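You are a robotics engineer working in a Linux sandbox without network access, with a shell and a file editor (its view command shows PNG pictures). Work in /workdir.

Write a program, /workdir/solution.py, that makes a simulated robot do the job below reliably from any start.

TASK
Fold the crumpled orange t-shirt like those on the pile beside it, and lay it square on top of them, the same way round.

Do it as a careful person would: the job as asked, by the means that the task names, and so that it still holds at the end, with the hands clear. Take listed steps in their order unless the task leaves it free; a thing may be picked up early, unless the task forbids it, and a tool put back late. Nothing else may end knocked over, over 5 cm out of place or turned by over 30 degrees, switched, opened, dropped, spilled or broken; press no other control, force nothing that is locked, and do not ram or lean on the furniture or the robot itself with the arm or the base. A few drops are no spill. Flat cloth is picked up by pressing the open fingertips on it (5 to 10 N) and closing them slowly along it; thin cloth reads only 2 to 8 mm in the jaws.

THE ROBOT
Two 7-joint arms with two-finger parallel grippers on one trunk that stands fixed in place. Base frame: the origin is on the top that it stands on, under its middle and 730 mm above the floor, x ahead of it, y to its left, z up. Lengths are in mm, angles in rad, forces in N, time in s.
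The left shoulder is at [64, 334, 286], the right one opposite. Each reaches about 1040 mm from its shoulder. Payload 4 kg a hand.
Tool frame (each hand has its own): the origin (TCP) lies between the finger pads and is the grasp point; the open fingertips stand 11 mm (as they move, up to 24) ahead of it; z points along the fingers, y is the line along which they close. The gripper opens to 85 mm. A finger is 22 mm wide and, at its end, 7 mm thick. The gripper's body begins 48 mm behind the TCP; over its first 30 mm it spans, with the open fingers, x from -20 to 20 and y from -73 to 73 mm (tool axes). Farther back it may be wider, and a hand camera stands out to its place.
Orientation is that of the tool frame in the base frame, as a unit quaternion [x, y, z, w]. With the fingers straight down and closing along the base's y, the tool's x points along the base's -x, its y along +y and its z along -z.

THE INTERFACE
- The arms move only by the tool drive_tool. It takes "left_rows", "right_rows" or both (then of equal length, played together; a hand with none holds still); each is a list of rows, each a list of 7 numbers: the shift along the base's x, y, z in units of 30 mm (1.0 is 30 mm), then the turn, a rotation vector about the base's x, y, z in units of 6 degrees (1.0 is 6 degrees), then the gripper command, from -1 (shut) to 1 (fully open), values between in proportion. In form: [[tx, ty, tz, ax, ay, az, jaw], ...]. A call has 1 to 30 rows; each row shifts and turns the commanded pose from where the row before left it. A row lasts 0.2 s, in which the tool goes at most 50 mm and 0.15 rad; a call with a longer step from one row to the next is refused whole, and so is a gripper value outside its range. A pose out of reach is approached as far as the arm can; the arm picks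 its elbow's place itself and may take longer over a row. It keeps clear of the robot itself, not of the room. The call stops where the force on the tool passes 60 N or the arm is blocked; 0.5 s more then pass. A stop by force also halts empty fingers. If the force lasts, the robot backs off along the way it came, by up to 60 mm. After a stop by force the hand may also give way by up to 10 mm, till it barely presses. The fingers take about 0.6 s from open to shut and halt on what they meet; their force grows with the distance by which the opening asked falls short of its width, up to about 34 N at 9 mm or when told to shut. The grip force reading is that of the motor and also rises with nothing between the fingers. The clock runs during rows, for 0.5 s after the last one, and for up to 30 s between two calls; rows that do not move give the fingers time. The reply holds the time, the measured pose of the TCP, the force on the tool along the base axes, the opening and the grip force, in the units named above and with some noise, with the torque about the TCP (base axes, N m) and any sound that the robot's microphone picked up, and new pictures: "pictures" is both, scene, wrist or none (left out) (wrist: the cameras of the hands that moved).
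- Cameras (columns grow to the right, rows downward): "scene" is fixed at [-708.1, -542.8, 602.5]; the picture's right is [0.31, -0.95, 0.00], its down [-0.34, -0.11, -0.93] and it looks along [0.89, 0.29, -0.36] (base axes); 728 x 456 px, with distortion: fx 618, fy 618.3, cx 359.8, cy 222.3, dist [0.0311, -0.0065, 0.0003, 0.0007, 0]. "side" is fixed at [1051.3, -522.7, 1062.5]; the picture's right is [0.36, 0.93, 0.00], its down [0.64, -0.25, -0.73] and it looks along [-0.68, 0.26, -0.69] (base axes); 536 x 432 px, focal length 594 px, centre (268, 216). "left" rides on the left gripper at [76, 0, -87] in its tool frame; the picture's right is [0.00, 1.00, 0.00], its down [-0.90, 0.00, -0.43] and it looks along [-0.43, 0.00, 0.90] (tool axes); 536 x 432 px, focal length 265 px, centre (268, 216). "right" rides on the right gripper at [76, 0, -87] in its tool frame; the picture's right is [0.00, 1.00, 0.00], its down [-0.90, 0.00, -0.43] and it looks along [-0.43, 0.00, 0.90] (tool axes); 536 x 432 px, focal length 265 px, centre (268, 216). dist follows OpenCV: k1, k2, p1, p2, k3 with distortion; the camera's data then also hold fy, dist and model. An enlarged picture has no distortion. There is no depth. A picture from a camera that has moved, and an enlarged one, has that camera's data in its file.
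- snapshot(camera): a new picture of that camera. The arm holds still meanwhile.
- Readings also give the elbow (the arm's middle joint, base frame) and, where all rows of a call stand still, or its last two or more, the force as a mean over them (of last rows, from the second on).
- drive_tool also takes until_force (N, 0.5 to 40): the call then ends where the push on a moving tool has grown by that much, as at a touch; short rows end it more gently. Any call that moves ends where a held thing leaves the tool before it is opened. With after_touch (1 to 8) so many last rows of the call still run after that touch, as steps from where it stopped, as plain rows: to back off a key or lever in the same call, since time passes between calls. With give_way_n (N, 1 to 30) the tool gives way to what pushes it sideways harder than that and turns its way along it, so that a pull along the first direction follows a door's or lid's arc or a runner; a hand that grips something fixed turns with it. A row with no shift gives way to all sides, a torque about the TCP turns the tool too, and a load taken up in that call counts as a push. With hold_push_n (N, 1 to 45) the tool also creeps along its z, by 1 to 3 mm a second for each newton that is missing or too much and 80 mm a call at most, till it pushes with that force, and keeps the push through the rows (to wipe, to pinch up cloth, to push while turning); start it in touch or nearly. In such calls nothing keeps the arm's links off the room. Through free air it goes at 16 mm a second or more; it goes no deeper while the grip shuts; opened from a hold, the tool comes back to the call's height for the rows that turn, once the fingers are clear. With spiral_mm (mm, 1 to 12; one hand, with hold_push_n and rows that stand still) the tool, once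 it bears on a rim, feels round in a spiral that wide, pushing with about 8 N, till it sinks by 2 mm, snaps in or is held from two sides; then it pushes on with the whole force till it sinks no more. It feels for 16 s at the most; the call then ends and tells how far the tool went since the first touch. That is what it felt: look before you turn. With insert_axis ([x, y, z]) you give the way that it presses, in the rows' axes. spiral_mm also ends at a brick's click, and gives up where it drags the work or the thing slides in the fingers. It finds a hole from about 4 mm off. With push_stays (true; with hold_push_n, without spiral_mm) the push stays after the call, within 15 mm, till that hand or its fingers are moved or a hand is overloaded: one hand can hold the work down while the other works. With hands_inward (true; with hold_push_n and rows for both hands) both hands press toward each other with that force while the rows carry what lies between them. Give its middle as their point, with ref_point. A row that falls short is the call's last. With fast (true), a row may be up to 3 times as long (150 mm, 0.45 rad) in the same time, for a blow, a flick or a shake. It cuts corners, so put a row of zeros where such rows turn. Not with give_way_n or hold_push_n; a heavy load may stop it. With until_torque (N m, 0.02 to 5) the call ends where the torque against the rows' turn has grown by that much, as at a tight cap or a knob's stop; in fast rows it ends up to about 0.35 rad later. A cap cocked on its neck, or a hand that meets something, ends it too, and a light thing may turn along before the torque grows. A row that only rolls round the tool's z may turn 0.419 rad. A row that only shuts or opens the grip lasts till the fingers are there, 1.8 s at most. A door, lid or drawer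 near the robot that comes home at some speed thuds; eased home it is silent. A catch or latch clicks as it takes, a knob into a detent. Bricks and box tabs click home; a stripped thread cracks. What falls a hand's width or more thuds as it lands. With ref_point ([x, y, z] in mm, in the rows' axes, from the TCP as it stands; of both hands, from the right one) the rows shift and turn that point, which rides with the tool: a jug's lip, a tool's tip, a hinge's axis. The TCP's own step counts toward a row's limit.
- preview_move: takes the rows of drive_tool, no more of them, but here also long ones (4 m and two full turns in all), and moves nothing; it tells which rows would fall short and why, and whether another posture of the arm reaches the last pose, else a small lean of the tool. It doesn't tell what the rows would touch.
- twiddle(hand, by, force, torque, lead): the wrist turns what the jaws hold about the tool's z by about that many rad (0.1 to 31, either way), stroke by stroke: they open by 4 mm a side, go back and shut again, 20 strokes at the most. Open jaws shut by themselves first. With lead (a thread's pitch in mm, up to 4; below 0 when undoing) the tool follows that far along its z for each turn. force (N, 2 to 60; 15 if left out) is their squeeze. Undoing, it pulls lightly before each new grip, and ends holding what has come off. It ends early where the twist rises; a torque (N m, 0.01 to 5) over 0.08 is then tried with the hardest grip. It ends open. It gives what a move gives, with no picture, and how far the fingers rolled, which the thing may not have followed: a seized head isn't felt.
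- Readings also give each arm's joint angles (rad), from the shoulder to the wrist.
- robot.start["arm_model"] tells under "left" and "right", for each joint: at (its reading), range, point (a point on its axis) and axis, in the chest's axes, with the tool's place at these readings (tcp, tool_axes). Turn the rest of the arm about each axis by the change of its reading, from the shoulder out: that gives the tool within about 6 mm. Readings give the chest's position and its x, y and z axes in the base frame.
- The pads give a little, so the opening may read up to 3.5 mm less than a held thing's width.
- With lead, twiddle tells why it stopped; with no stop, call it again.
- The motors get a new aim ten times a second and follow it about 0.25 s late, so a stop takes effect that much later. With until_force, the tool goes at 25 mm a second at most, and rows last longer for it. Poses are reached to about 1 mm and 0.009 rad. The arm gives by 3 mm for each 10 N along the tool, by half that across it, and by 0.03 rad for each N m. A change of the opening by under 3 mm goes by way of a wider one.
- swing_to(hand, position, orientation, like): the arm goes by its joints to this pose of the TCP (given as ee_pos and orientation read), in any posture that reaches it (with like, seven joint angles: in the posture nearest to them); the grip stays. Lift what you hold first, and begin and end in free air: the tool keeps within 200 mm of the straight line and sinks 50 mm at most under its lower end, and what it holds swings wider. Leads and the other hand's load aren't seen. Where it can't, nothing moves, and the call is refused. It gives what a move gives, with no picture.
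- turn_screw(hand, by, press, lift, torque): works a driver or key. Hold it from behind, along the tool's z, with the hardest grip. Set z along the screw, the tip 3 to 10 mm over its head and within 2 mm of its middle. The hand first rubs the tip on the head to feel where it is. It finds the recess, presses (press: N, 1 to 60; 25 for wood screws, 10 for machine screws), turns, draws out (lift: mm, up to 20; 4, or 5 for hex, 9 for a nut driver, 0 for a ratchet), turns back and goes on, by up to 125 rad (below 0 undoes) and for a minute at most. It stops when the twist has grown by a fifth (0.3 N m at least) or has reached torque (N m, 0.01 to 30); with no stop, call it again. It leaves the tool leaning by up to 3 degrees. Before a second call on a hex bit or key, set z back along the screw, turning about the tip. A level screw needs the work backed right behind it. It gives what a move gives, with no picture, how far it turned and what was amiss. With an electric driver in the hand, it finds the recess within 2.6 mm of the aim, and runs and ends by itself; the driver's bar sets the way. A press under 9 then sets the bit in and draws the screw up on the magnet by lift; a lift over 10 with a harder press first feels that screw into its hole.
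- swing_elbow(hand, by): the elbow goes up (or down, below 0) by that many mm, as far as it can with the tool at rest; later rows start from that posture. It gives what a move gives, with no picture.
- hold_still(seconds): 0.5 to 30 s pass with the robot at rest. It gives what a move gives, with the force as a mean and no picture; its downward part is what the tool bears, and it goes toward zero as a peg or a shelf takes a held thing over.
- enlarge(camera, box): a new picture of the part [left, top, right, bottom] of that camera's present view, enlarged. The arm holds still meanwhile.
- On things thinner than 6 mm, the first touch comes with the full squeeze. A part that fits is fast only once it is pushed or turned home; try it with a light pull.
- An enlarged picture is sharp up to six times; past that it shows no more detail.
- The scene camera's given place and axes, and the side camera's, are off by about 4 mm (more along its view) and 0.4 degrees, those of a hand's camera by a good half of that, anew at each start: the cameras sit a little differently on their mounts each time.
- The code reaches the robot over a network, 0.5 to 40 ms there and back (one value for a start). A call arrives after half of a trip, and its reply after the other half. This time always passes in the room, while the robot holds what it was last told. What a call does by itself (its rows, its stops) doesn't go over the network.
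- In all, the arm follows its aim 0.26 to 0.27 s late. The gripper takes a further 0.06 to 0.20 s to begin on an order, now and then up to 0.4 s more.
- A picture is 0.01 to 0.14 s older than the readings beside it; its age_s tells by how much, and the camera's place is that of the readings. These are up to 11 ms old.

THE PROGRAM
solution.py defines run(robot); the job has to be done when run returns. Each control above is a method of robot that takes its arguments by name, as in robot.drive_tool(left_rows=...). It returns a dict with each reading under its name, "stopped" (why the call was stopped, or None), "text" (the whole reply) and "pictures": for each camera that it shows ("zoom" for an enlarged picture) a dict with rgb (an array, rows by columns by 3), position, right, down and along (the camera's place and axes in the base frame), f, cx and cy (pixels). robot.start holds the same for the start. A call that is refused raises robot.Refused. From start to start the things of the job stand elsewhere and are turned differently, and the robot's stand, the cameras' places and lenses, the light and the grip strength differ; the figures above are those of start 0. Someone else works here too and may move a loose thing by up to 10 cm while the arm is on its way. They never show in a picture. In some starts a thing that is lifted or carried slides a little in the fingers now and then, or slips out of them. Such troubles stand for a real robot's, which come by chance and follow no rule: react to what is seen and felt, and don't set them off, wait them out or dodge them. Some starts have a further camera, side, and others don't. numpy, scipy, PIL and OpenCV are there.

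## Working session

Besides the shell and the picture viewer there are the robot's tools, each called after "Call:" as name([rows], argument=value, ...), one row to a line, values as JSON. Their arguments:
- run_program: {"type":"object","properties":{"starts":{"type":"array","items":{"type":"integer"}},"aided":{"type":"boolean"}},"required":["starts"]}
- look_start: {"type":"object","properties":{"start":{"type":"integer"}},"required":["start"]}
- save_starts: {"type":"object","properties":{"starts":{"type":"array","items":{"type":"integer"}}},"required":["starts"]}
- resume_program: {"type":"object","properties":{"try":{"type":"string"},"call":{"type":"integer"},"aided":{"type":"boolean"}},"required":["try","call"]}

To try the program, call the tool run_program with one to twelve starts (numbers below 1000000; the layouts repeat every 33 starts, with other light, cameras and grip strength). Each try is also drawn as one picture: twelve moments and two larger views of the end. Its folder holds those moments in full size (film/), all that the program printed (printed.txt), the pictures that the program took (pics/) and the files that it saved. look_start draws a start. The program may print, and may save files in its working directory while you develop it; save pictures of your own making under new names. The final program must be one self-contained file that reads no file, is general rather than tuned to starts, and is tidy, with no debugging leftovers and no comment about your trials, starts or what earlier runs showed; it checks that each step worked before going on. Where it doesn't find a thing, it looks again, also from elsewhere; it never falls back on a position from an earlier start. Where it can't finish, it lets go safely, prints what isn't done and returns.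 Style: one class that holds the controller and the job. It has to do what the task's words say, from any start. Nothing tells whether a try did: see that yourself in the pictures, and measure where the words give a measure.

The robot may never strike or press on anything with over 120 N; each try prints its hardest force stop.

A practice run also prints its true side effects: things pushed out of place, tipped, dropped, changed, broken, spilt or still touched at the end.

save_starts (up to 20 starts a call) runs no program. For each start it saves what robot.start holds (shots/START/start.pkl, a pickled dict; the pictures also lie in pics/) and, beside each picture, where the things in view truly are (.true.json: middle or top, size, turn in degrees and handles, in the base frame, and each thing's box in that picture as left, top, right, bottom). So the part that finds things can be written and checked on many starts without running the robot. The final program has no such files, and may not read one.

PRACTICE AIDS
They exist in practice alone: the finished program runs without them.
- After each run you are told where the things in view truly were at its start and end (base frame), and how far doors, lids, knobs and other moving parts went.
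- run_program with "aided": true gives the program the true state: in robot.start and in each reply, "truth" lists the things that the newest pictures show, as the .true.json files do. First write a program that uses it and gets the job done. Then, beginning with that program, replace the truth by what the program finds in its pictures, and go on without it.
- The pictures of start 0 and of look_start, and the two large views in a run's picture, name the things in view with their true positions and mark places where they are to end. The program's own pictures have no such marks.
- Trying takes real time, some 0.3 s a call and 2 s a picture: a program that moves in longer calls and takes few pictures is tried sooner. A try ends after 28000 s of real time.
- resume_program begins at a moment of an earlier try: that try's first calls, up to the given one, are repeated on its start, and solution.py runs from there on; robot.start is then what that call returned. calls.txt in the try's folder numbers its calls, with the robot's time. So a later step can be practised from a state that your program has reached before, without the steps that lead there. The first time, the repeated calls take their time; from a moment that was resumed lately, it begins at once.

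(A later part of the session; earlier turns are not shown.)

Call:
run_program(starts=[4,0,1,2,3,7,13,15,17,23,24,11], aided=true)

```text
start 4: the program ran to its end; ended at 50 s after 15 calls; force stops 0; side effects: none; picture: runs/005_start4/film.png
truly, at the start (base frame, mm): orange junior crew t-shirt middle [345.0, -110.0, 26.0], its own corners (two of the hem, then the upper outer ends) [[324.0, -54.0, 6.0], [370.0, -82.0, 2.0], [311.0, -118.0, 1.0], [491.0, -114.0, 7.0]], the middle of its top edge [382.0, -151.0, 2.0], 20% lying open; folded orange t-shirt middle [403.0, 247.0, 52.0], turned 90.0 degrees; folded orange t-shirt middle [403.0, 246.0, 31.0], turned 91.0 degrees; folded orange t-shirt middle [400.0, 254.0, 10.0], turned 89.0 degrees
truly, at the end (base frame, mm): orange junior crew t-shirt middle [345.0, -110.0, 26.0], its own corners (two of the hem, then the upper outer ends) [[324.0, -54.0, 6.0], [370.0, -82.0, 2.0], [311.0, -118.0, 1.0], [491.0, -114.0, 7.0]], the middle of its top edge [382.0, -151.0, 2.0], 20% lying open; folded orange t-shirt middle [403.0, 247.0, 52.0], turned 90.0 degrees; folded orange t-shirt middle [403.0, 246.0, 31.0], turned 91.0 degrees; folded orange t-shirt middle [400.0, 254.0, 10.0], turned 89.0 degrees
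{'name': 'folded orange t-shirt', 'centre': [403.0, 247.0, 52.0], 'size': [215.0, 244.0, 21.0], 'yaw': 90.0, 'tilt': 0, 'foot_top_z': [41.0, 62.0]}

start 0: the program ran to its end; ended at 22 s after 6 calls; force stops 0; side effects: none; picture: runs/005_start0/film.png
truly, at the start (base frame, mm): orange junior crew t-shirt middle [151.0, -155.0, 26.0], its own corners (two of the hem, then the upper outer ends) [[165.0, -97.0, 6.0], [187.0, -146.0, 2.0], [118.0, -144.0, 1.0], [270.0, -240.0, 7.0]], the middle of its top edge [159.0, -210.0, 2.0], 20% lying open; folded orange t-shirt middle [425.0, -4.0, 52.0], turned 45.0 degrees; folded orange t-shirt middle [424.0, -5.0, 31.0], turned 46.0 degrees; folded orange t-shirt middle [427.0, 3.0, 10.0], turned 44.0 degrees
truly, at the end (base frame, mm): orange junior crew t-shirt middle [151.0, -155.0, 26.0], its own corners (two of the hem, then the upper outer ends) [[165.0, -97.0, 6.0], [187.0, -146.0, 2.0], [118.0, -144.0, 1.0], [270.0, -240.0, 7.0]], the middle of its top edge [159.0, -210.0, 2.0], 20% lying open
{'name': 'folded orange t-shirt', 'centre': [425.0, -4.0, 52.0], 'size': [215.0, 244.0, 21.0], 'yaw': 45.0, 'tilt': 0, 'foot_top_z': [41.0, 62.0]}

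start 1: the program ran to its end; ended at 21 s after 6 calls; force stops 0; side effects: none; picture: runs/005_start1/film.png
truly, at the start (base frame, mm): orange junior crew t-shirt middle [492.0, 436.0, 26.0], its own corners (two of the hem, then the upper outer ends) [[436.0, 457.0, 6.0], [486.0, 473.0, 2.0], [476.0, 405.0, 1.0], [590.0, 545.0, 7.0]], the middle of its top edge [547.0, 437.0, 2.0], 20% lying open; folded orange t-shirt middle [322.0, 672.0, 52.0], turned 135.0 degrees; folded orange t-shirt middle [323.0, 672.0, 31.0], turned 136.0 degrees; folded orange t-shirt middle [315.0, 674.0, 10.0], turned 134.0 degrees
truly, at the end (base frame, mm): orange junior crew t-shirt middle [492.0, 436.0, 26.0], its own corners (two of the hem, then the upper outer ends) [[436.0, 457.0, 6.0], [486.0, 473.0, 2.0], [476.0, 405.0, 1.0], [590.0, 545.0, 7.0]], the middle of its top edge [547.0, 437.0, 2.0], 20% lying open
{'name': 'folded orange t-shirt', 'centre': [322.0, 672.0, 52.0], 'size': [215.0, 244.0, 21.0], 'yaw': 135.0, 'tilt': 0, 'foot_top_z': [41.0, 62.0]}

start 2: the program ran to its end; ended at 22 s after 6 calls; force stops 0; side effects: none; picture: runs/005_start2/film.png
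truly, at the start (base frame, mm): orange junior crew t-shirt middle [247.0, -33.0, 26.0], its own corners (two of the hem, then the upper outer ends) [[217.0, 19.0, 6.0], [266.0, 0.0, 2.0], [215.0, -46.0, 1.0], [391.0, -14.0, 7.0]], the middle of its top edge [289.0, -68.0, 2.0], 20% lying open; folded orange t-shirt middle [303.0, 248.0, 52.0], turned 90.0 degrees; folded orange t-shirt middle [303.0, 246.0, 31.0], turned 91.0 degrees; folded orange t-shirt middle [300.0, 254.0, 10.0], turned 89.0 degrees
truly, at the end (base frame, mm): orange junior crew t-shirt middle [247.0, -33.0, 26.0], its own corners (two of the hem, then the upper outer ends) [[217.0, 19.0, 6.0], [266.0, 0.0, 2.0], [215.0, -46.0, 1.0], [391.0, -14.0, 7.0]], the middle of its top edge [289.0, -68.0, 2.0], 20% lying open
{'name': 'folded orange t-shirt', 'centre': [303.0, 248.0, 52.0], 'size': [215.0, 244.0, 21.0], 'yaw': 90.0, 'tilt': 0, 'foot_top_z': [41.0, 62.0]}

start 3: the program crashed; ended at 22 s after 6 calls; force stops 0; side effects: none; picture: runs/005_start3/film.png
truly, at the start (base frame, mm): orange junior crew t-shirt middle [554.0, -446.0, 26.0], its own corners (two of the hem, then the upper outer ends) [[585.0, -395.0, 6.0], [592.0, -448.0, 2.0], [527.0, -425.0, 1.0], [642.0, -562.0, 7.0]], the middle of its top edge [545.0, -501.0, 2.0], 20% lying open
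truly, at the end (base frame, mm): orange junior crew t-shirt middle [554.0, -446.0, 26.0], its own corners (two of the hem, then the upper outer ends) [[585.0, -395.0, 6.0], [592.0, -448.0, 2.0], [527.0, -425.0, 1.0], [642.0, -562.0, 7.0]], the middle of its top edge [545.0, -501.0, 2.0], 20% lying open
Traceback (most recent call last):
  File "solution.py", line 378, in run
    Dev(robot).go()
    ~~~~~~~~~~~~~^^
  File "solution.py", line 356, in go
    print(self.true_pile)
          ^^^^^^^^^^^^^^
AttributeError: 'Dev' object has no attribute 'true_pile'

start 7: the program crashed; ended at 22 s after 6 calls; force stops 0; side effects: none; picture: runs/005_start7/film.png
truly, at the start (base frame, mm): orange junior crew t-shirt middle [195.0, 169.0, 26.0], its own corners (two of the hem, then the upper outer ends) [[144.0, 138.0, 6.0], [163.0, 188.0, 2.0], [209.0, 137.0, 1.0], [173.0, 313.0, 7.0]], the middle of its top edge [229.0, 212.0, 2.0], 20% lying open
truly, at the end (base frame, mm): orange junior crew t-shirt middle [195.0, 169.0, 26.0], its own corners (two of the hem, then the upper outer ends) [[144.0, 138.0, 6.0], [163.0, 188.0, 2.0], [209.0, 137.0, 1.0], [173.0, 313.0, 7.0]], the middle of its top edge [229.0, 212.0, 2.0], 20% lying open
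Traceback (most recent call last):
  File "solution.py", line 378, in run
    Dev(robot).go()
    ~~~~~~~~~~~~~^^
  File "solution.py", line 356, in go
    print(self.true_pile)
          ^^^^^^^^^^^^^^
AttributeError: 'Dev' object has no attribute 'true_pile'

start 13: the program crashed; ended at 21 s after 6 calls; force stops 0; side effects: none; picture: runs/005_start13/film.png
truly, at the start (base frame, mm): orange junior crew t-shirt middle [588.0, -502.0, 26.0], its own corners (two of the hem, then the upper outer ends) [[613.0, -448.0, 6.0], [625.0, -500.0, 2.0], [558.0, -484.0, 1.0], [687.0, -609.0, 7.0]], the middle of its top edge [584.0, -557.0, 2.0], 20% lying open
truly, at the end (base frame, mm): orange junior crew t-shirt middle [588.0, -502.0, 26.0], its own corners (two of the hem, then the upper outer ends) [[613.0, -448.0, 6.0], [625.0, -500.0, 2.0], [558.0, -484.0, 1.0], [687.0, -609.0, 7.0]], the middle of its top edge [584.0, -557.0, 2.0], 20% lying open
Traceback (most recent call last):
  File "solution.py", line 378, in run
    Dev(robot).go()
    ~~~~~~~~~~~~~^^
  File "solution.py", line 356, in go
    print(self.true_pile)
          ^^^^^^^^^^^^^^
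AttributeError: 'Dev' object has no attribute 'true_pile'

start 15: the program crashed; ended at 22 s after 6 calls; force stops 0; side effects: none; picture: runs/005_start15/film.png
truly, at the start (base frame, mm): orange junior crew t-shirt middle [482.0, -549.0, 26.0], its own corners (two of the hem, then the upper outer ends) [[493.0, -490.0, 6.0], [518.0, -538.0, 2.0], [449.0, -538.0, 1.0], [604.0, -629.0, 7.0]], the middle of its top edge [492.0, -603.0, 2.0], 20% lying open
truly, at the end (base frame, mm): orange junior crew t-shirt middle [482.0, -549.0, 26.0], its own corners (two of the hem, then the upper outer ends) [[493.0, -490.0, 6.0], [518.0, -538.0, 2.0], [449.0, -538.0, 1.0], [604.0, -629.0, 7.0]], the middle of its top edge [492.0, -603.0, 2.0], 20% lying open
Traceback (most recent call last):
  File "solution.py", line 378, in run
    Dev(robot).go()
    ~~~~~~~~~~~~~^^
  File "solution.py", line 356, in go
    print(self.true_pile)
          ^^^^^^^^^^^^^^
AttributeError: 'Dev' object has no attribute 'true_pile'

start 17: the program ran to its end; ended at 22 s after 6 calls; force stops 0; side effects: none; picture: runs/005_start17/film.png
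truly, at the start (base frame, mm): orange junior crew t-shirt middle [233.0, -340.0, 26.0], its own corners (two of the hem, then the upper outer ends) [[254.0, -284.0, 6.0], [270.0, -336.0, 2.0], [202.0, -324.0, 1.0], [340.0, -440.0, 7.0]], the middle of its top edge [233.0, -395.0, 2.0], 20% lying open; folded orange t-shirt middle [496.0, -75.0, 52.0], turned 45.0 degrees; folded orange t-shirt middle [495.0, -76.0, 31.0], turned 46.0 degrees; folded orange t-shirt middle [498.0, -68.0, 10.0], turned 44.0 degrees
truly, at the end (base frame, mm): orange junior crew t-shirt middle [233.0, -340.0, 26.0], its own corners (two of the hem, then the upper outer ends) [[254.0, -284.0, 6.0], [270.0, -336.0, 2.0], [202.0, -324.0, 1.0], [340.0, -440.0, 7.0]], the middle of its top edge [233.0, -395.0, 2.0], 20% lying open
{'name': 'folded orange t-shirt', 'centre': [496.0, -75.0, 52.0], 'size': [215.0, 244.0, 21.0], 'yaw': 45.0, 'tilt': 0, 'foot_top_z': [41.0, 62.0]}

start 23: the program ran to its end; ended at 22 s after 6 calls; force stops 0; side effects: none; picture: runs/005_start23/film.png
truly, at the start (base frame, mm): orange junior crew t-shirt middle [359.0, 305.0, 26.0], its own corners (two of the hem, then the upper outer ends) [[308.0, 336.0, 6.0], [361.0, 342.0, 2.0], [338.0, 277.0, 1.0], [476.0, 392.0, 7.0]], the middle of its top edge [413.0, 295.0, 2.0], 21% lying open; folded orange t-shirt middle [181.0, 531.0, 52.0], turned 135.0 degrees; folded orange t-shirt middle [181.0, 530.0, 31.0], turned 136.0 degrees; folded orange t-shirt middle [174.0, 533.0, 10.0], turned 134.0 degrees
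truly, at the end (base frame, mm): orange junior crew t-shirt middle [359.0, 305.0, 26.0], its own corners (two of the hem, then the upper outer ends) [[308.0, 336.0, 6.0], [361.0, 342.0, 2.0], [338.0, 277.0, 1.0], [476.0, 392.0, 7.0]], the middle of its top edge [413.0, 295.0, 2.0], 21% lying open
{'name': 'folded orange t-shirt', 'centre': [181.0, 531.0, 52.0], 'size': [215.0, 244.0, 21.0], 'yaw': 135.0, 'tilt': 0, 'foot_top_z': [41.0, 62.0]}

start 24: the program ran to its end; ended at 23 s after 6 calls; force stops 0; side effects: none; picture: runs/005_start24/film.png
truly, at the start (base frame, mm): orange junior crew t-shirt middle [122.0, -127.0, 26.0], its own corners (two of the hem, then the upper outer ends) [[130.0, -68.0, 6.0], [157.0, -113.0, 2.0], [88.0, -119.0, 1.0], [249.0, -199.0, 7.0]], the middle of its top edge [135.0, -181.0, 2.0], 20% lying open; folded orange t-shirt middle [389.0, 31.0, 52.0], turned 45.0 degrees; folded orange t-shirt middle [389.0, 31.0, 31.0], turned 46.0 degrees; folded orange t-shirt middle [391.0, 38.0, 10.0], turned 44.0 degrees
truly, at the end (base frame, mm): orange junior crew t-shirt middle [122.0, -127.0, 26.0], its own corners (two of the hem, then the upper outer ends) [[130.0, -68.0, 6.0], [157.0, -113.0, 2.0], [88.0, -119.0, 1.0], [249.0, -199.0, 7.0]], the middle of its top edge [135.0, -181.0, 2.0], 20% lying open
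{'name': 'folded orange t-shirt', 'centre': [389.0, 31.0, 52.0], 'size': [215.0, 244.0, 21.0], 'yaw': 45.0, 'tilt': 0, 'foot_top_z': [41.0, 62.0]}

start 11: the program ran to its end; ended at 22 s after 6 calls; force stops 0; side effects: none; picture: runs/005_start11/film.png
truly, at the start (base frame, mm): orange junior crew t-shirt middle [444.0, -104.0, 26.0], its own corners (two of the hem, then the upper outer ends) [[445.0, -45.0, 6.0], [477.0, -87.0, 2.0], [409.0, -100.0, 1.0], [578.0, -161.0, 7.0]], the middle of its top edge [463.0, -156.0, 2.0], 20% lying open; folded orange t-shirt middle [503.0, 247.0, 52.0], turned 90.0 degrees; folded orange t-shirt middle [503.0, 246.0, 31.0], turned 91.0 degrees; folded orange t-shirt middle [500.0, 254.0, 10.0], turned 89.0 degrees
truly, at the end (base frame, mm): orange junior crew t-shirt middle [444.0, -104.0, 26.0], its own corners (two of the hem, then the upper outer ends) [[445.0, -45.0, 6.0], [477.0, -87.0, 2.0], [409.0, -100.0, 1.0], [578.0, -161.0, 7.0]], the middle of its top edge [463.0, -156.0, 2.0], 20% lying open
{'name': 'folded orange t-shirt', 'centre': [503.0, 247.0, 52.0], 'size': [215.0, 244.0, 21.0], 'yaw': 90.0, 'tilt': 0, 'foot_top_z': [41.0, 62.0]}
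```

```bash
cd /workdir/runs; ls; ls 005_start4; cat 005_start4/log.txt | grep -v TRUTH | cut -c1-230
```

```text
003_start11
004_start10
004_start12
004_start4
004_start8
004_start9
005_start0
005_start1
005_start11
005_start13
005_start15
005_start17
005_start2
005_start23
005_start24
005_start3
005_start4
005_start7
calls.txt
film
film.png
log.txt
pics
printed.txt
solution.py
#1 [12 t=8.3] swing_to n=0 {}
     l [357. 118. 359.] [-3.14359265  0.          0.        ] err [0. 0. 0.] 0.0 F[0.2, 0.4, 0.6] w85.2 g0.1 q[ 0.26  0.14 -0.42  1.55  0.06  1.46  2.46]
     r [ 330. -461.  500.] [-0.451403    0.53568499 -0.26041928] err [-132.5 -117.2  197.7] 155.3 F[-0.2, 0.3, 0.6] w85.2 g0.1 q[-0.44 -0.43  0.    1.72  0.    1.26  0.  ]
#2 [25 t=16.1] swing_to n=0 {}
     l [330. 460. 500.] [0.44732419 0.53737698 0.26377483] err [-27.1 342.  141.2] 155.4 F[-0.2, 0.6, 0.8] w85.2 g0.1 q[-0.47 -0.43 -0.    1.72 -0.01  1.26  0.02]
     r [ 330. -461.  500.] [-0.451403    0.53568499 -0.26041928] err [ 0.  -0.1 -0.1] 0.0 F[0.1, -1.0, -0.1] w85.2 g0.1 q[-0.44 -0.43  0.01  1.72  0.    1.26  0.  ]
#3 [29 t=16.9] drive_tool n=1 {'pictures': 'wrist'}
     l [330. 460. 499.] [0.44983063 0.54449832 0.25994643] err [-0.2 -0.3 -0.7] 0.2 F[0.0, 0.1, -0.5] w85.2 g0.1 q[-0.46 -0.44  0.    1.73 -0.01  1.25  0.02]
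     r [ 330. -460.  501.] [-0.45029815  0.54400472 -0.26426171] err [0.4 0.4 0.6] 0.3 F[0.5, -0.5, -0.2] w85.2 g0.1 q[-0.44 -0.44  0.    1.72  0.    1.25 -0.  ]
#4 [35 t=18.7] drive_tool n=6 {'pictures': 'wrist', 'fast': True}
     l [249. 201. 500.] [-0.5997705   0.49827616 -0.34115423] err [-0.6  1.3 -0.2] 0.2 F[0.0, -1.2, -0.9] w85.2 g0.1 q[ 0.02 -0.61 -0.09  1.77 -0.33  1.44  0.44]
     r [ 250. -200.  498.] [0.60177149 0.49905161 0.3377142 ] err [ 0.1  0.2 -1.8] 0.3 F[-0.7, -0.2, 0.1] w85.2 g0.1 q[ 0.02 -0.61 -0.09  1.78 -0.32  1.43  0.44]
#5 [40 t=20.7] drive_tool n=6 {'pictures': 'wrist', 'fast': True}
     l [ 56. 181. 501.] [-1.59502893 -0.00732771 -0.25370739] err [0.6 1.2 0.8] 0.4 F[-0.8, -0.5, -0.1] w85.2 g0.0 q[ 0.43 -0.58 -0.21  1.59 -0.35  1.96  0.82]
     r [  57. -181.  500.] [ 1.59787949 -0.00765168  0.25088673] err [ 1.4 -0.9  0.4] 0.1 F[0.5, 0.5, 0.0] w85.2 g0.2 q[ 0.42 -0.58 -0.21  1.59 -0.35  1.96  0.84]
#6 [46 t=22.9] drive_tool n=6 {'pictures': 'wrist', 'fast': True}
     l [-153.  242.  499.] [-2.74680153 -0.46528869 -0.18785932] err [-0.   0.3 -1. ] 0.3 F[-0.1, -0.4, 0.0] w85.2 g0.0 q[ 1.06 -0.68 -0.26  1.7  -0.72  1.95  1.14]
     r [-152. -242.  503.] [ 2.75287808 -0.46612659  0.18655255] err [1.1 0.6 2.7] 0.3 F[0.0, -0.8, 0.3] w85.2 g0.0 q[ 1.12 -0.66 -0.26  1.68 -0.7   1.92  1.1 ]
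goal {'right': array([-470.  ,   40.  ,  640.  ,    2.53,   -0.72,    0.5 ])} 8.456663237977835
#7 [51 t=25.0] drive_tool n=7 {'fast': True}
     l [-152.  242.  499.] [-2.74477765 -0.46542038 -0.18631828] err [ 0.3 -0.  -1. ] 0.5 F[0.1, -0.8, 0.1] w85.2 g0.0 q[ 1.06 -0.68 -0.26  1.7  -0.72  1.95  1.14]
     r [-468.   40.  640.] [ 2.53793248 -0.72466297  0.5003515 ] err [ 2.2  0.4 -0.2] 0.3 F[0.1, 0.3, -0.1] w85.2 g0.1 q[-0.11 -0.58 -1.47  0.73 -1.26  1.51  0.43]
goal {'right': array([-260. , -300. ,  330. ,    1.9,   -0. ,    0. ]), 'left': array([-480. ,   60. ,   70. ,   -1.2,   -0. ,   -0. ])} 30.565238270638684
#8 [57 t=27.9] drive_tool n=8 {'fast': True}
     l [-479.   58.   67.] [-1.19541131e+00 -1.12498938e-03 -1.65251549e-03] err [ 1.4 -1.5 -3. ] 0.3 F[-0.3, -0.7, -1.2] w85.2 g0.1 q[ 0.01 -1.37 -1.59  1.18 -1.38  1.63 -0.78]
     r [-262. -303.  333.] [ 1.90458002 -0.00325796  0.00231855] err [-1.9 -2.9  3.4] 0.3 F[0.2, 0.0, -0.3] w85.2 g0.0 q[ 0.91 -0.8  -1.08  1.72 -0.72  1.8  -0.12]
goal {'right': array([-600.  , -270.  ,  400.  ,    1.57,   -0.36,    0.03]), 'left': array([-600.  ,  270.  ,  400.  ,   -1.57,   -0.36,   -0.03])} 29.720170083285513
#9 [62 t=30.4] drive_tool n=6 {'fast': True}
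     l [-602.  269.  398.] [-1.56935851 -0.35977012 -0.03581159] err [-2.1 -0.8 -1.7] 0.3 F[0.6, 1.1, 0.4] w85.2 g0.1 q[ 0.27 -0.93 -1.44  0.72 -1.37  1.79 -1.04]
     r [-599. -269.  401.] [ 1.57366989 -0.35681121  0.03502129] err [1.4 1.1 1.2] 0.3 F[-0.7, 0.3, -0.7] w85.2 g0.1 q[ 0.27 -0.91 -1.51  0.72 -1.3   1.77 -1.04]
goal {'right': array([-200.  , -270.  ,   60.  ,    1.57,    0.03,   -0.01]), 'left': array([-200.  ,  270.  ,   60.  ,   -1.57,    0.03,    0.01])} 60.26293850140442
#10 [69 t=34.2] drive_tool n=7 {'fast': True}
     l [-206.  276.   64.] [-1.58211162  0.01002025  0.02115875] err [-5.7  5.6  3.6] 1.5 F[0.1, 0.8, 0.2] w85.2 g0.1 q[ 0.65 -1.13 -1.5   2.36 -1.19  1.34  0.12]
     r [-199. -268.   60.] [1.57079633 0.02545831 0.        ] err [ 0.6  2.  -0.4] 0.4 F[0.4, 0.2, 0.6] w85.2 g0.2 q[ 0.64 -1.14 -1.51  2.37 -1.19  1.3   0.12]
     ! the left forearm leant on something, up to 79 N
     ! hardest press of base, trunk or arm so far: 79 N
     ! stops so far: 1
     ! stopped in row 7 (left hand): the arm was blocked (forearm on something outside); the commanded pose is now the measured one
MISHAP stopped in row 7 (left hand): the arm was blocked (forearm on something outside); the commanded pose is now the measured one
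goal {'right': array([-190.  , -150.  ,   60.  ,    1.57,    0.  ,   -0.  ]), 'left': array([-190.  ,  150.  ,   60.  ,   -1.57,    0.  ,    0.  ])} 80.53010987934124
#11 [74 t=36.4] drive_tool n=3 {'fast': True}
     l [-192.  150.   59.] [-1.57079633e+00  1.73217254e-19 -2.82885243e-03] err [-1.5  0.5 -0.7] 0.2 F[0.7, 0.0, 0.4] w85.2 g0.1 q[ 0.23 -1.13 -1.57  2.26 -1.22  1.29  0.41]
     r [-190. -150.   56.] [1.57362518 0.         0.        ] err [ 0.5 -0.3 -3.8] 0.2 F[0.5, -1.1, 0.5] w85.2 g0.0 q[ 0.22 -1.11 -1.6   2.27 -1.22  1.26  0.42]
     ! hardest press of base, trunk or arm so far: 79 N
     ! stops so far: 1
goal {'right': array([-250.  ,   40.  ,   60.  ,    3.14,   -0.  ,    0.  ]), 'left': array([-152.59,  242.22,  500.  ,   -2.75,   -0.55,   -0.23])} 9.960833247539043
#12 [78 t=38.6] drive_tool n=8 {'fast': True}
     l [-154.  240.  504.] [-2.74762255 -0.55279287 -0.22833885] err [-1.2 -2.   3.7] 0.2 F[1.2, -0.1, 0.5] w85.2 g0.1 q[ 1.29 -0.68 -0.18  1.75 -0.71  1.8   1.04]
     r [-248.   39.   60.] [ 3.13959265e+00 -5.99997600e-06 -5.99997600e-03] err [ 1.8 -0.9  0.2] 0.3 F[-0.4, 0.7, 1.1] w85.2 g0.1 q[-0.26 -1.07 -1.91  1.68 -1.08  1.23  1.77]
     ! hardest press of base, trunk or arm so far: 79 N
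     ! stops so far: 1
goal {'right': array([-600.  ,  -60.  ,   60.  ,    1.57,   -0.1 ,    0.04]), 'left': array([-600.  ,   90.  ,   60.  ,   -1.57,   -0.06,   -0.02])} -51.429883646743335
MISHAP no free way for the arms
goal {'right': array([-420.  , -200.  ,  530.  ,    3.14,   -0.25,    0.07]), 'left': array([-180.  ,  120.  ,  530.  ,   -3.14,   -0.11,   -0.1 ])} -39.53618231256705
MISHAP no free way for the arms
goal {'right': array([-470.  ,   40.  ,  640.  ,    2.53,   -0.72,    0.5 ]), 'left': array([-152.59,  242.22,  500.  ,   -2.75,   -0.55,   -0.23])} 8.456663237977835
#13 [83 t=41.4] drive_tool n=8 {'fast': True}
     l [-154.  242.  500.] [-2.74721246 -0.56081147 -0.23008485] err [-0.9  0.2  0.2] 0.4 F[-0.1, 0.3, 1.1] w85.2 g0.1 q[ 1.3  -0.68 -0.18  1.77 -0.71  1.8   1.05]
     r [-467.   39.  638.] [ 2.5351632  -0.72306881  0.50552956] err [ 2.9 -1.1 -2.1] 0.2 F[0.7, 0.4, -0.4] w85.2 g0.0 q[-0.09 -0.57 -1.49  0.75 -1.22  1.48  0.43]
     ! hardest press of base, trunk or arm so far: 79 N
     ! stops so far: 1
goal {'right': array([ 300.  , -200.  ,  620.  ,    0.5 ,    0.39,    0.21])} 9.960833247539043
#14 [92 t=46.3] drive_tool n=16 {'fast': True}
     l [-154.  242.  500.] [-2.74926762 -0.55969114 -0.22721805] err [-1.1  0.1  0.1] 0.3 F[-0.1, 0.1, -0.4] w85.2 g0.1 q[ 1.3  -0.68 -0.18  1.77 -0.71  1.8   1.05]
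     r [ 301. -200.  620.] [0.49492873 0.3910757  0.21315287] err [ 0.8  0.3 -0.1] 0.4 F[-0.2, 0.3, -0.1] w85.2 g0.0 q[ 0.49 -0.24  0.    1.1  -0.    1.83  0.01]
     ! hardest press of base, trunk or arm so far: 79 N
     ! stops so far: 1
goal {'left': array([400.  , 250.  , 330.  ,  -0.23,   0.  ,  -0.  ])} 53.20803670399883
#15 [98 t=50.0] drive_tool n=15 {'fast': True}
     l [399. 248. 329.] [-0.23059409 -0.00221761 -0.00175727] err [-0.9 -1.5 -0.7] 0.2 F[-0.3, 0.2, 0.1] w85.2 g0.0 q[ 0.57  0.1   0.38  1.69 -0.04  1.36  0.04]
     r [ 301. -200.  620.] [0.49492873 0.3910757  0.21315287] err [ 0.9  0.2 -0.2] 0.4 F[-0.5, 0.3, -0.4] w85.2 g0.1 q[ 0.49 -0.24  0.    1.1  -0.01  1.83  0.01]
     ! hardest press of base, trunk or arm so far: 79 N
     ! stops so far: 1
```

```bash
cd /workdir; ls -la . src dev runs; cat src/a_geom.py
```

```text
.:
total 52
drwxr-xr-x  8 agent agent  4096 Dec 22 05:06 .
drwxr-xr-x 22 root  root   4096 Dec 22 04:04 ..
drwxr-xr-x  2 agent agent  4096 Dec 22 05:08 dev
drwxr-xr-x  2 agent agent  4096 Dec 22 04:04 pics
drwxr-xr-x 20 agent agent  4096 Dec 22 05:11 runs
drwxr-xr-x 35 agent agent  4096 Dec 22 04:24 shots
-rw-r--r--  1 agent agent 19254 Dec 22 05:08 solution.py
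drwxr-xr-x  2 agent agent  4096 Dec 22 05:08 src
drwxr-xr-x  3 agent agent  4096 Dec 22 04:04 start0

dev:
total 24876
drwxr-xr-x 2 agent agent    4096 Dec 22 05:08 .
drwxr-xr-x 8 agent agent    4096 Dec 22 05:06 ..
-rw-r--r-- 1 agent agent     651 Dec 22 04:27 e1.py
-rw-r--r-- 1 agent agent    1505 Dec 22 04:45 e2.py
-rw-r--r-- 1 agent agent    1899 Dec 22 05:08 e3.py
-rw-r--r-- 1 agent agent     618 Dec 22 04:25 geo.py
-rw-r--r-- 1 agent agent    1092 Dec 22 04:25 lay.py
-rw-r--r-- 1 agent agent    3381 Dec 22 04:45 lib0.py
-rw-r--r-- 1 agent agent     547 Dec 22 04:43 m.py
-rw-r--r-- 1 agent agent    1143 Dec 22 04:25 mont.py
-rw-r--r-- 1 agent agent  686116 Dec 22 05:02 o.png
-rw-r--r-- 1 agent agent     829 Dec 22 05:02 pole.py
-rw-r--r-- 1 agent agent 4913618 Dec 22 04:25 scene0.png
-rw-r--r-- 1 agent agent 4911119 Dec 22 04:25 scene1.png
-rw-r--r-- 1 agent agent 3838846 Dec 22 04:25 scene2.png
-rw-r--r-- 1 agent agent 4137577 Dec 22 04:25 side0.png
-rw-r--r-- 1 agent agent 3936667 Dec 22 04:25 side1.png
-rw-r--r-- 1 agent agent 2979948 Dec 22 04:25 side2.png
-rw-r--r-- 1 agent agent     456 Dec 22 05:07 t1.py

runs:
total 80
drwxr-xr-x 20 agent agent 4096 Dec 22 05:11 .
drwxr-xr-x  8 agent agent 4096 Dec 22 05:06 ..
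drwxr-xr-x  4 agent agent 4096 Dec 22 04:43 003_start11
drwxr-xr-x  4 agent agent 4096 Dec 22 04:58 004_start10
drwxr-xr-x  4 agent agent 4096 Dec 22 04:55 004_start12
drwxr-xr-x  4 agent agent 4096 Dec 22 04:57 004_start4
drwxr-xr-x  4 agent agent 4096 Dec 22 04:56 004_start8
drwxr-xr-x  4 agent agent 4096 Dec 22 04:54 004_start9
drwxr-xr-x  4 agent agent 4096 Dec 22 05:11 005_start0
drwxr-xr-x  4 agent agent 4096 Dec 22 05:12 005_start1
drwxr-xr-x  4 agent agent 4096 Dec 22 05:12 005_start11
drwxr-xr-x  4 agent agent 4096 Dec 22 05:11 005_start13
drwxr-xr-x  4 agent agent 4096 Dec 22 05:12 005_start15
drwxr-xr-x  4 agent agent 4096 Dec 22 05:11 005_start17
drwxr-xr-x  4 agent agent 4096 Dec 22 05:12 005_start2
drwxr-xr-x  4 agent agent 4096 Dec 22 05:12 005_start23
drwxr-xr-x  4 agent agent 4096 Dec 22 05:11 005_start24
drwxr-xr-x  4 agent agent 4096 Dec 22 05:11 005_start3
drwxr-xr-x  4 agent agent 4096 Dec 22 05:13 005_start4
drwxr-xr-x  4 agent agent 4096 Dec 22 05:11 005_start7

src:
total 32
drwxr-xr-x 2 agent agent 4096 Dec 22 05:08 .
drwxr-xr-x 8 agent agent 4096 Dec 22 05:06 ..
-rw-r--r-- 1 agent agent 9932 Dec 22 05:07 a_geom.py
-rw-r--r-- 1 agent agent 5794 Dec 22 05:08 c_motion.py
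-rw-r--r-- 1 agent agent 1629 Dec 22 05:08 dev_log.py
"""Spread a crumpled t-shirt, fold it like those on the pile and lay it on top of them."""
import itertools

import cv2
import numpy as np
from scipy import ndimage, optimize
from scipy.spatial import cKDTree
from scipy.spatial.transform import Rotation

# A hand's pose is [x, y, z, yaw, lean x, lean y]: with no lean the fingers point down, the tool's x
# (the camera's side) points along yaw, and the lean tips the fingers that many rad toward x and y.
HANDS = ("left", "right")
OTHER = {"left": "right", "right": "left"}
SHOULDER = {"left": np.array([60.0, 330.0, 286.0]), "right": np.array([60.0, -330.0, 286.0])}
UPPER_ARM, FOREARM, HAND_LENGTH = 421.0, 314.0, 310.0
FINGERTIP = 23.0
CAMERA_AT, CAMERA_PITCH = np.array([76.0, 0.0, -87.0]), 0.445
# The fixed parts of the robot as capsules (end, end, radius): mast, head, mast plate, arm columns.
TRUNK = [((0, 0, 90), (-160, 0, 800), 24), ((-120, -70, 850), (-120, 70, 850), 75), ((-80, 0, 60), (50, 0, 60), 50),
         ((60, 330, 0), (60, 330, 290), 50), ((60, -330, 0), (60, -330, 290), 50)]
ARM_RADII = np.array([50, 55, 45, 45, 50, 48, 48, 45, 36, 36, 28, 22], float)


def wrap(angle):
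    return (angle + np.pi) % (2 * np.pi) - np.pi


def heading(angle):
    return np.stack([np.cos(angle), np.sin(angle)], -1)


def bearing(vector):
    return np.arctan2(vector[..., 1], vector[..., 0])


def length(vector):
    return np.sqrt((vector * vector).sum(-1))


def blend(a, b, share):
    """Points between a and b, one row for each share."""
    return np.asarray(a, float) + np.multiply.outer(share, np.asarray(b, float) - a)


def placed(points, origin, angle):
    """Points (across, along) of a frame at origin whose 'along' points toward angle."""
    points, along = np.asarray(points, float), heading(np.asarray(angle, float))[..., None, :]
    across = np.stack([along[..., 1], -along[..., 0]], -1)
    return np.asarray(origin, float)[..., None, :] + points[..., :1] * across + points[..., 1:] * along


def local(points, origin, angle):
    """The inverse of placed, for one frame."""
    return (np.asarray(points, float) - origin) @ np.array([heading(angle - np.pi / 2), heading(angle)]).T


def tool_axes(pose):
    yaw, lx, ly = pose[..., 3], pose[..., 4], pose[..., 5]
    lean = np.hypot(lx, ly)
    sine, versine = np.sinc(lean / np.pi), -0.5 * np.sinc(lean / (2 * np.pi)) ** 2
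    share = np.cos(yaw) * lx + np.sin(yaw) * ly
    x = np.stack([np.cos(yaw) + share * versine * lx, np.sin(yaw) + share * versine * ly, share * sine], -1)
    z = np.stack([lx * sine, ly * sine, -np.cos(lean)], -1)
    return x, np.cross(z, x), z


def rotation(pose):
    return Rotation.from_matrix(np.stack(tool_axes(pose), -1))


def azimuth(hand, point):
    """The direction of a point from the arm's column; the cut lies on the arm's outer rear side."""
    side = np.sign(SHOULDER[hand][1])
    return wrap(bearing(point[..., :2] - SHOULDER[hand][:2]) + 0.6 * side) - 0.6 * side


def elbow_angles(out, up):
    """For a wrist so far out and up from the shoulder: its distance and the two links' elevations."""
    span = np.hypot(out, up)
    d = np.clip(span, 120.0, UPPER_ARM + FOREARM - 0.1)
    rise = np.arctan2(up, out)
    upper = rise + np.arccos((UPPER_ARM ** 2 + d * d - FOREARM ** 2) / (2 * UPPER_ARM * d))
    fore = rise - np.arccos((FOREARM ** 2 + d * d - UPPER_ARM ** 2) / (2 * FOREARM * d))
    return span, upper, fore


def lean_table():
    """The least outward lean with which the hand reaches each (radius, height), on a 20 mm grid."""
    radius, height, lean = np.meshgrid(np.arange(0, 1100, 20.0), np.arange(0, 1000, 20.0),
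                                       np.linspace(-0.7, 1.7, 97), indexing="ij")
    out = radius - HAND_LENGTH * np.sin(lean)
    span, _, fore = elbow_angles(out, height + HAND_LENGTH * np.cos(lean) - SHOULDER["left"][2])
    slack = np.minimum.reduce([690 - span, span - 280, 300 * (1.86 - np.abs(fore + np.pi / 2 - lean)), out - 90])
    best = np.argmax(np.minimum(slack, 0) - np.abs(lean), -1)
    return ndimage.gaussian_filter(lean[0, 0][best], 0.8, mode="nearest")


LEAN_TABLE = lean_table()


def reach_lean(hand, point):
    radius = length(point[..., :2] - SHOULDER[hand][:2])
    lean = ndimage.map_coordinates(LEAN_TABLE, [radius.ravel() / 20, point[..., 2].ravel() / 20], order=1, mode="nearest")
    return lean.reshape(radius.shape)[..., None] * heading(azimuth(hand, point))


def posed(hand, xy, z, yaw=None):
    """The pose at a place that leans no more than it has to; without a yaw the camera faces outward."""
    xy = np.asarray(xy, float)
    point = np.concatenate([xy, np.broadcast_to(z, xy.shape[:-1])[..., None]], -1)
    yaw = azimuth(hand, point) if yaw is None else np.broadcast_to(yaw, xy.shape[:-1])
    return np.concatenate([point, np.asarray(yaw)[..., None], reach_lean(hand, point)], -1)


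def arm_shape(hand, pose):
    """The centres of the spheres that cover the arm, elbow up, and the slack in its joints (about mm)."""
    x, y, z = tool_axes(pose)
    tcp, shoulder = pose[..., :3], SHOULDER[hand]
    wrist = tcp - HAND_LENGTH * z
    out, turn = length(wrist[..., :2] - shoulder[:2]), azimuth(hand, wrist)
    span, upper, _ = elbow_angles(out, wrist[..., 2] - shoulder[2])
    elbow = shoulder + UPPER_ARM * np.concatenate([np.cos(upper)[..., None] * heading(turn), np.sin(upper)[..., None]], -1)
    fore = wrist - elbow
    bend = np.arccos(np.clip((fore * z).sum(-1) / length(fore), -1, 1))
    slack = [728 - span, 1.5 * (span - 248), 300 * (2.02 - bend), out - 45,
             300 * (3.15 - np.abs(turn)), 150 * (2.95 - np.abs(pose[..., 3] - turn))]
    centres = [(shoulder + 2 * elbow) / 3, elbow, elbow + fore / 3, wrist - fore / 3, wrist, tcp - 225 * z, tcp - 145 * z,
               tcp - 160 * z + 55 * x, tcp - 75 * z + 30 * y, tcp - 75 * z - 30 * y, tcp - 87 * z + 76 * x, tcp - 10 * z]
    return np.stack(centres, -2), np.stack(slack, -1)


def trunk_distance(points):
    nearest = np.inf
    for a, b, radius in TRUNK:
        offset, axis = points - a, np.subtract(b, a, dtype=float)
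        along = np.clip(offset @ axis / (axis @ axis), 0, 1)
        nearest = np.minimum(nearest, length(offset - along[..., None] * axis) - radius)
    return nearest


def margins(poses):
    """How far (mm) one arm or both are from each joint limit, from the trunk and from each other."""
    found, spheres = [], []
    for hand, pose in poses.items():
        centres, slack = arm_shape(hand, pose)
        found += [slack, trunk_distance(centres) - ARM_RADII]
        spheres.append(centres)
    if len(spheres) == 2:
        found.append((length(spheres[0][..., None, :] - spheres[1][..., None, :, :]) - ARM_RADII).min(-1) - ARM_RADII)
    shape = found[-1].shape[:-1]
    return np.concatenate([np.broadcast_to(part, shape + part.shape[-1:]) for part in found], -1)


def clearance(poses):
    return margins(poses).min(-1)


def led(hand, points, start, end, share):
    """A path through the points whose yaw and lean pass from those of start to those of end."""
    lean = reach_lean(hand, points)
    lean += blend(start[4:] - reach_lean(hand, start[:3]), end[4:] - reach_lean(hand, end[:3]), share)
    return np.column_stack([points, blend(start[3], end[3], share), lean])


def swung(hand, start, end, share):
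    """A first guess at a way: round the arm's column, and drawn in where it has to pass the mast."""
    base, ends = SHOULDER[hand][:2], np.array([start, end])
    first, last = azimuth(hand, ends)
    turn, radius, z = blend(first, last, share), blend(*length(ends[:, :2] - base), share), blend(start[2], end[2], share)
    mast = -2.0 * np.sign(base[1])
    if (first - mast) * (last - mast) < 0:
        middle = np.clip((mast - first) / (last - first), 0.35, 0.65)
        turn = np.interp(share, [0, middle, 1], [first, mast, last])
        pull = np.interp(share, [0, middle - 0.12, middle + 0.12, 1], [0, 1, 1, 0])
        radius += pull * (185 - radius)
        z += pull * (np.clip(z, 330, 590) - z)
    way = led(hand, np.column_stack([base + radius[:, None] * heading(turn), z]), start, end, share)
    way[:, 3] = turn + blend(start[3] - first, end[3] - last, share)
    return way


def route(starts, ends, floor):
    """Smooth ways for the hands in ends that keep clear of the robot and, between their ends, above floor."""
    share, order = np.linspace(0, 1, 31), np.arange(1, 8)
    waves, scale = np.sin(np.pi * np.outer(share, order)) / order, np.array([1, 1, 1, 1 / 150, 1 / 250, 1 / 250])
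    moving, stiffness = list(ends), (1 + 0.1 * order ** 2)[:, None]
    lines = np.array([blend(starts[hand], ends[hand], share) for hand in moving])
    guess = np.array([swung(hand, starts[hand], ends[hand], share) for hand in moving])
    lowest = np.array([np.minimum.reduce([np.full_like(share, floor), line[0, 2] + 2500 * share, line[-1, 2] + 2500 * (1 - share)])
                       for line in lines])
    nudges = np.vstack([np.zeros(6 * len(moving)), np.eye(6 * len(moving))]).reshape(-1, len(moving), 1, 6) * scale

    def ways(bends):
        return lines + waves @ bends.reshape(len(moving), -1, 6) * scale

    def cost(bends):
        tried = ways(bends) + nudges
        poses = {**starts, **{hand: tried[:, i] for i, hand in enumerate(moving)}}
        harm = (np.maximum(30 - margins(poses), 0) ** 2).sum(-1) + (np.maximum(lowest - tried[..., 2], 0) ** 2).sum(1)
        slope = (harm[1:] - harm[0]).reshape(len(moving), 6, -1).transpose(0, 2, 1)
        bends = bends.reshape(len(moving), -1, 6)
        return 20 * harm[0].sum() + (stiffness * bends ** 2).sum(), (20 * waves.T @ slope + 2 * stiffness * bends).ravel()

    first = (np.linalg.pinv(waves) @ ((guess - lines) / scale)).ravel()
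    best = optimize.minimize(cost, first, jac=True, method="L-BFGS-B", options={"maxfun": 45, "ftol": 2e-3}).x
    found = dict(zip(moving, ways(best)))
    return found, clearance({**starts, **found}).min()
```

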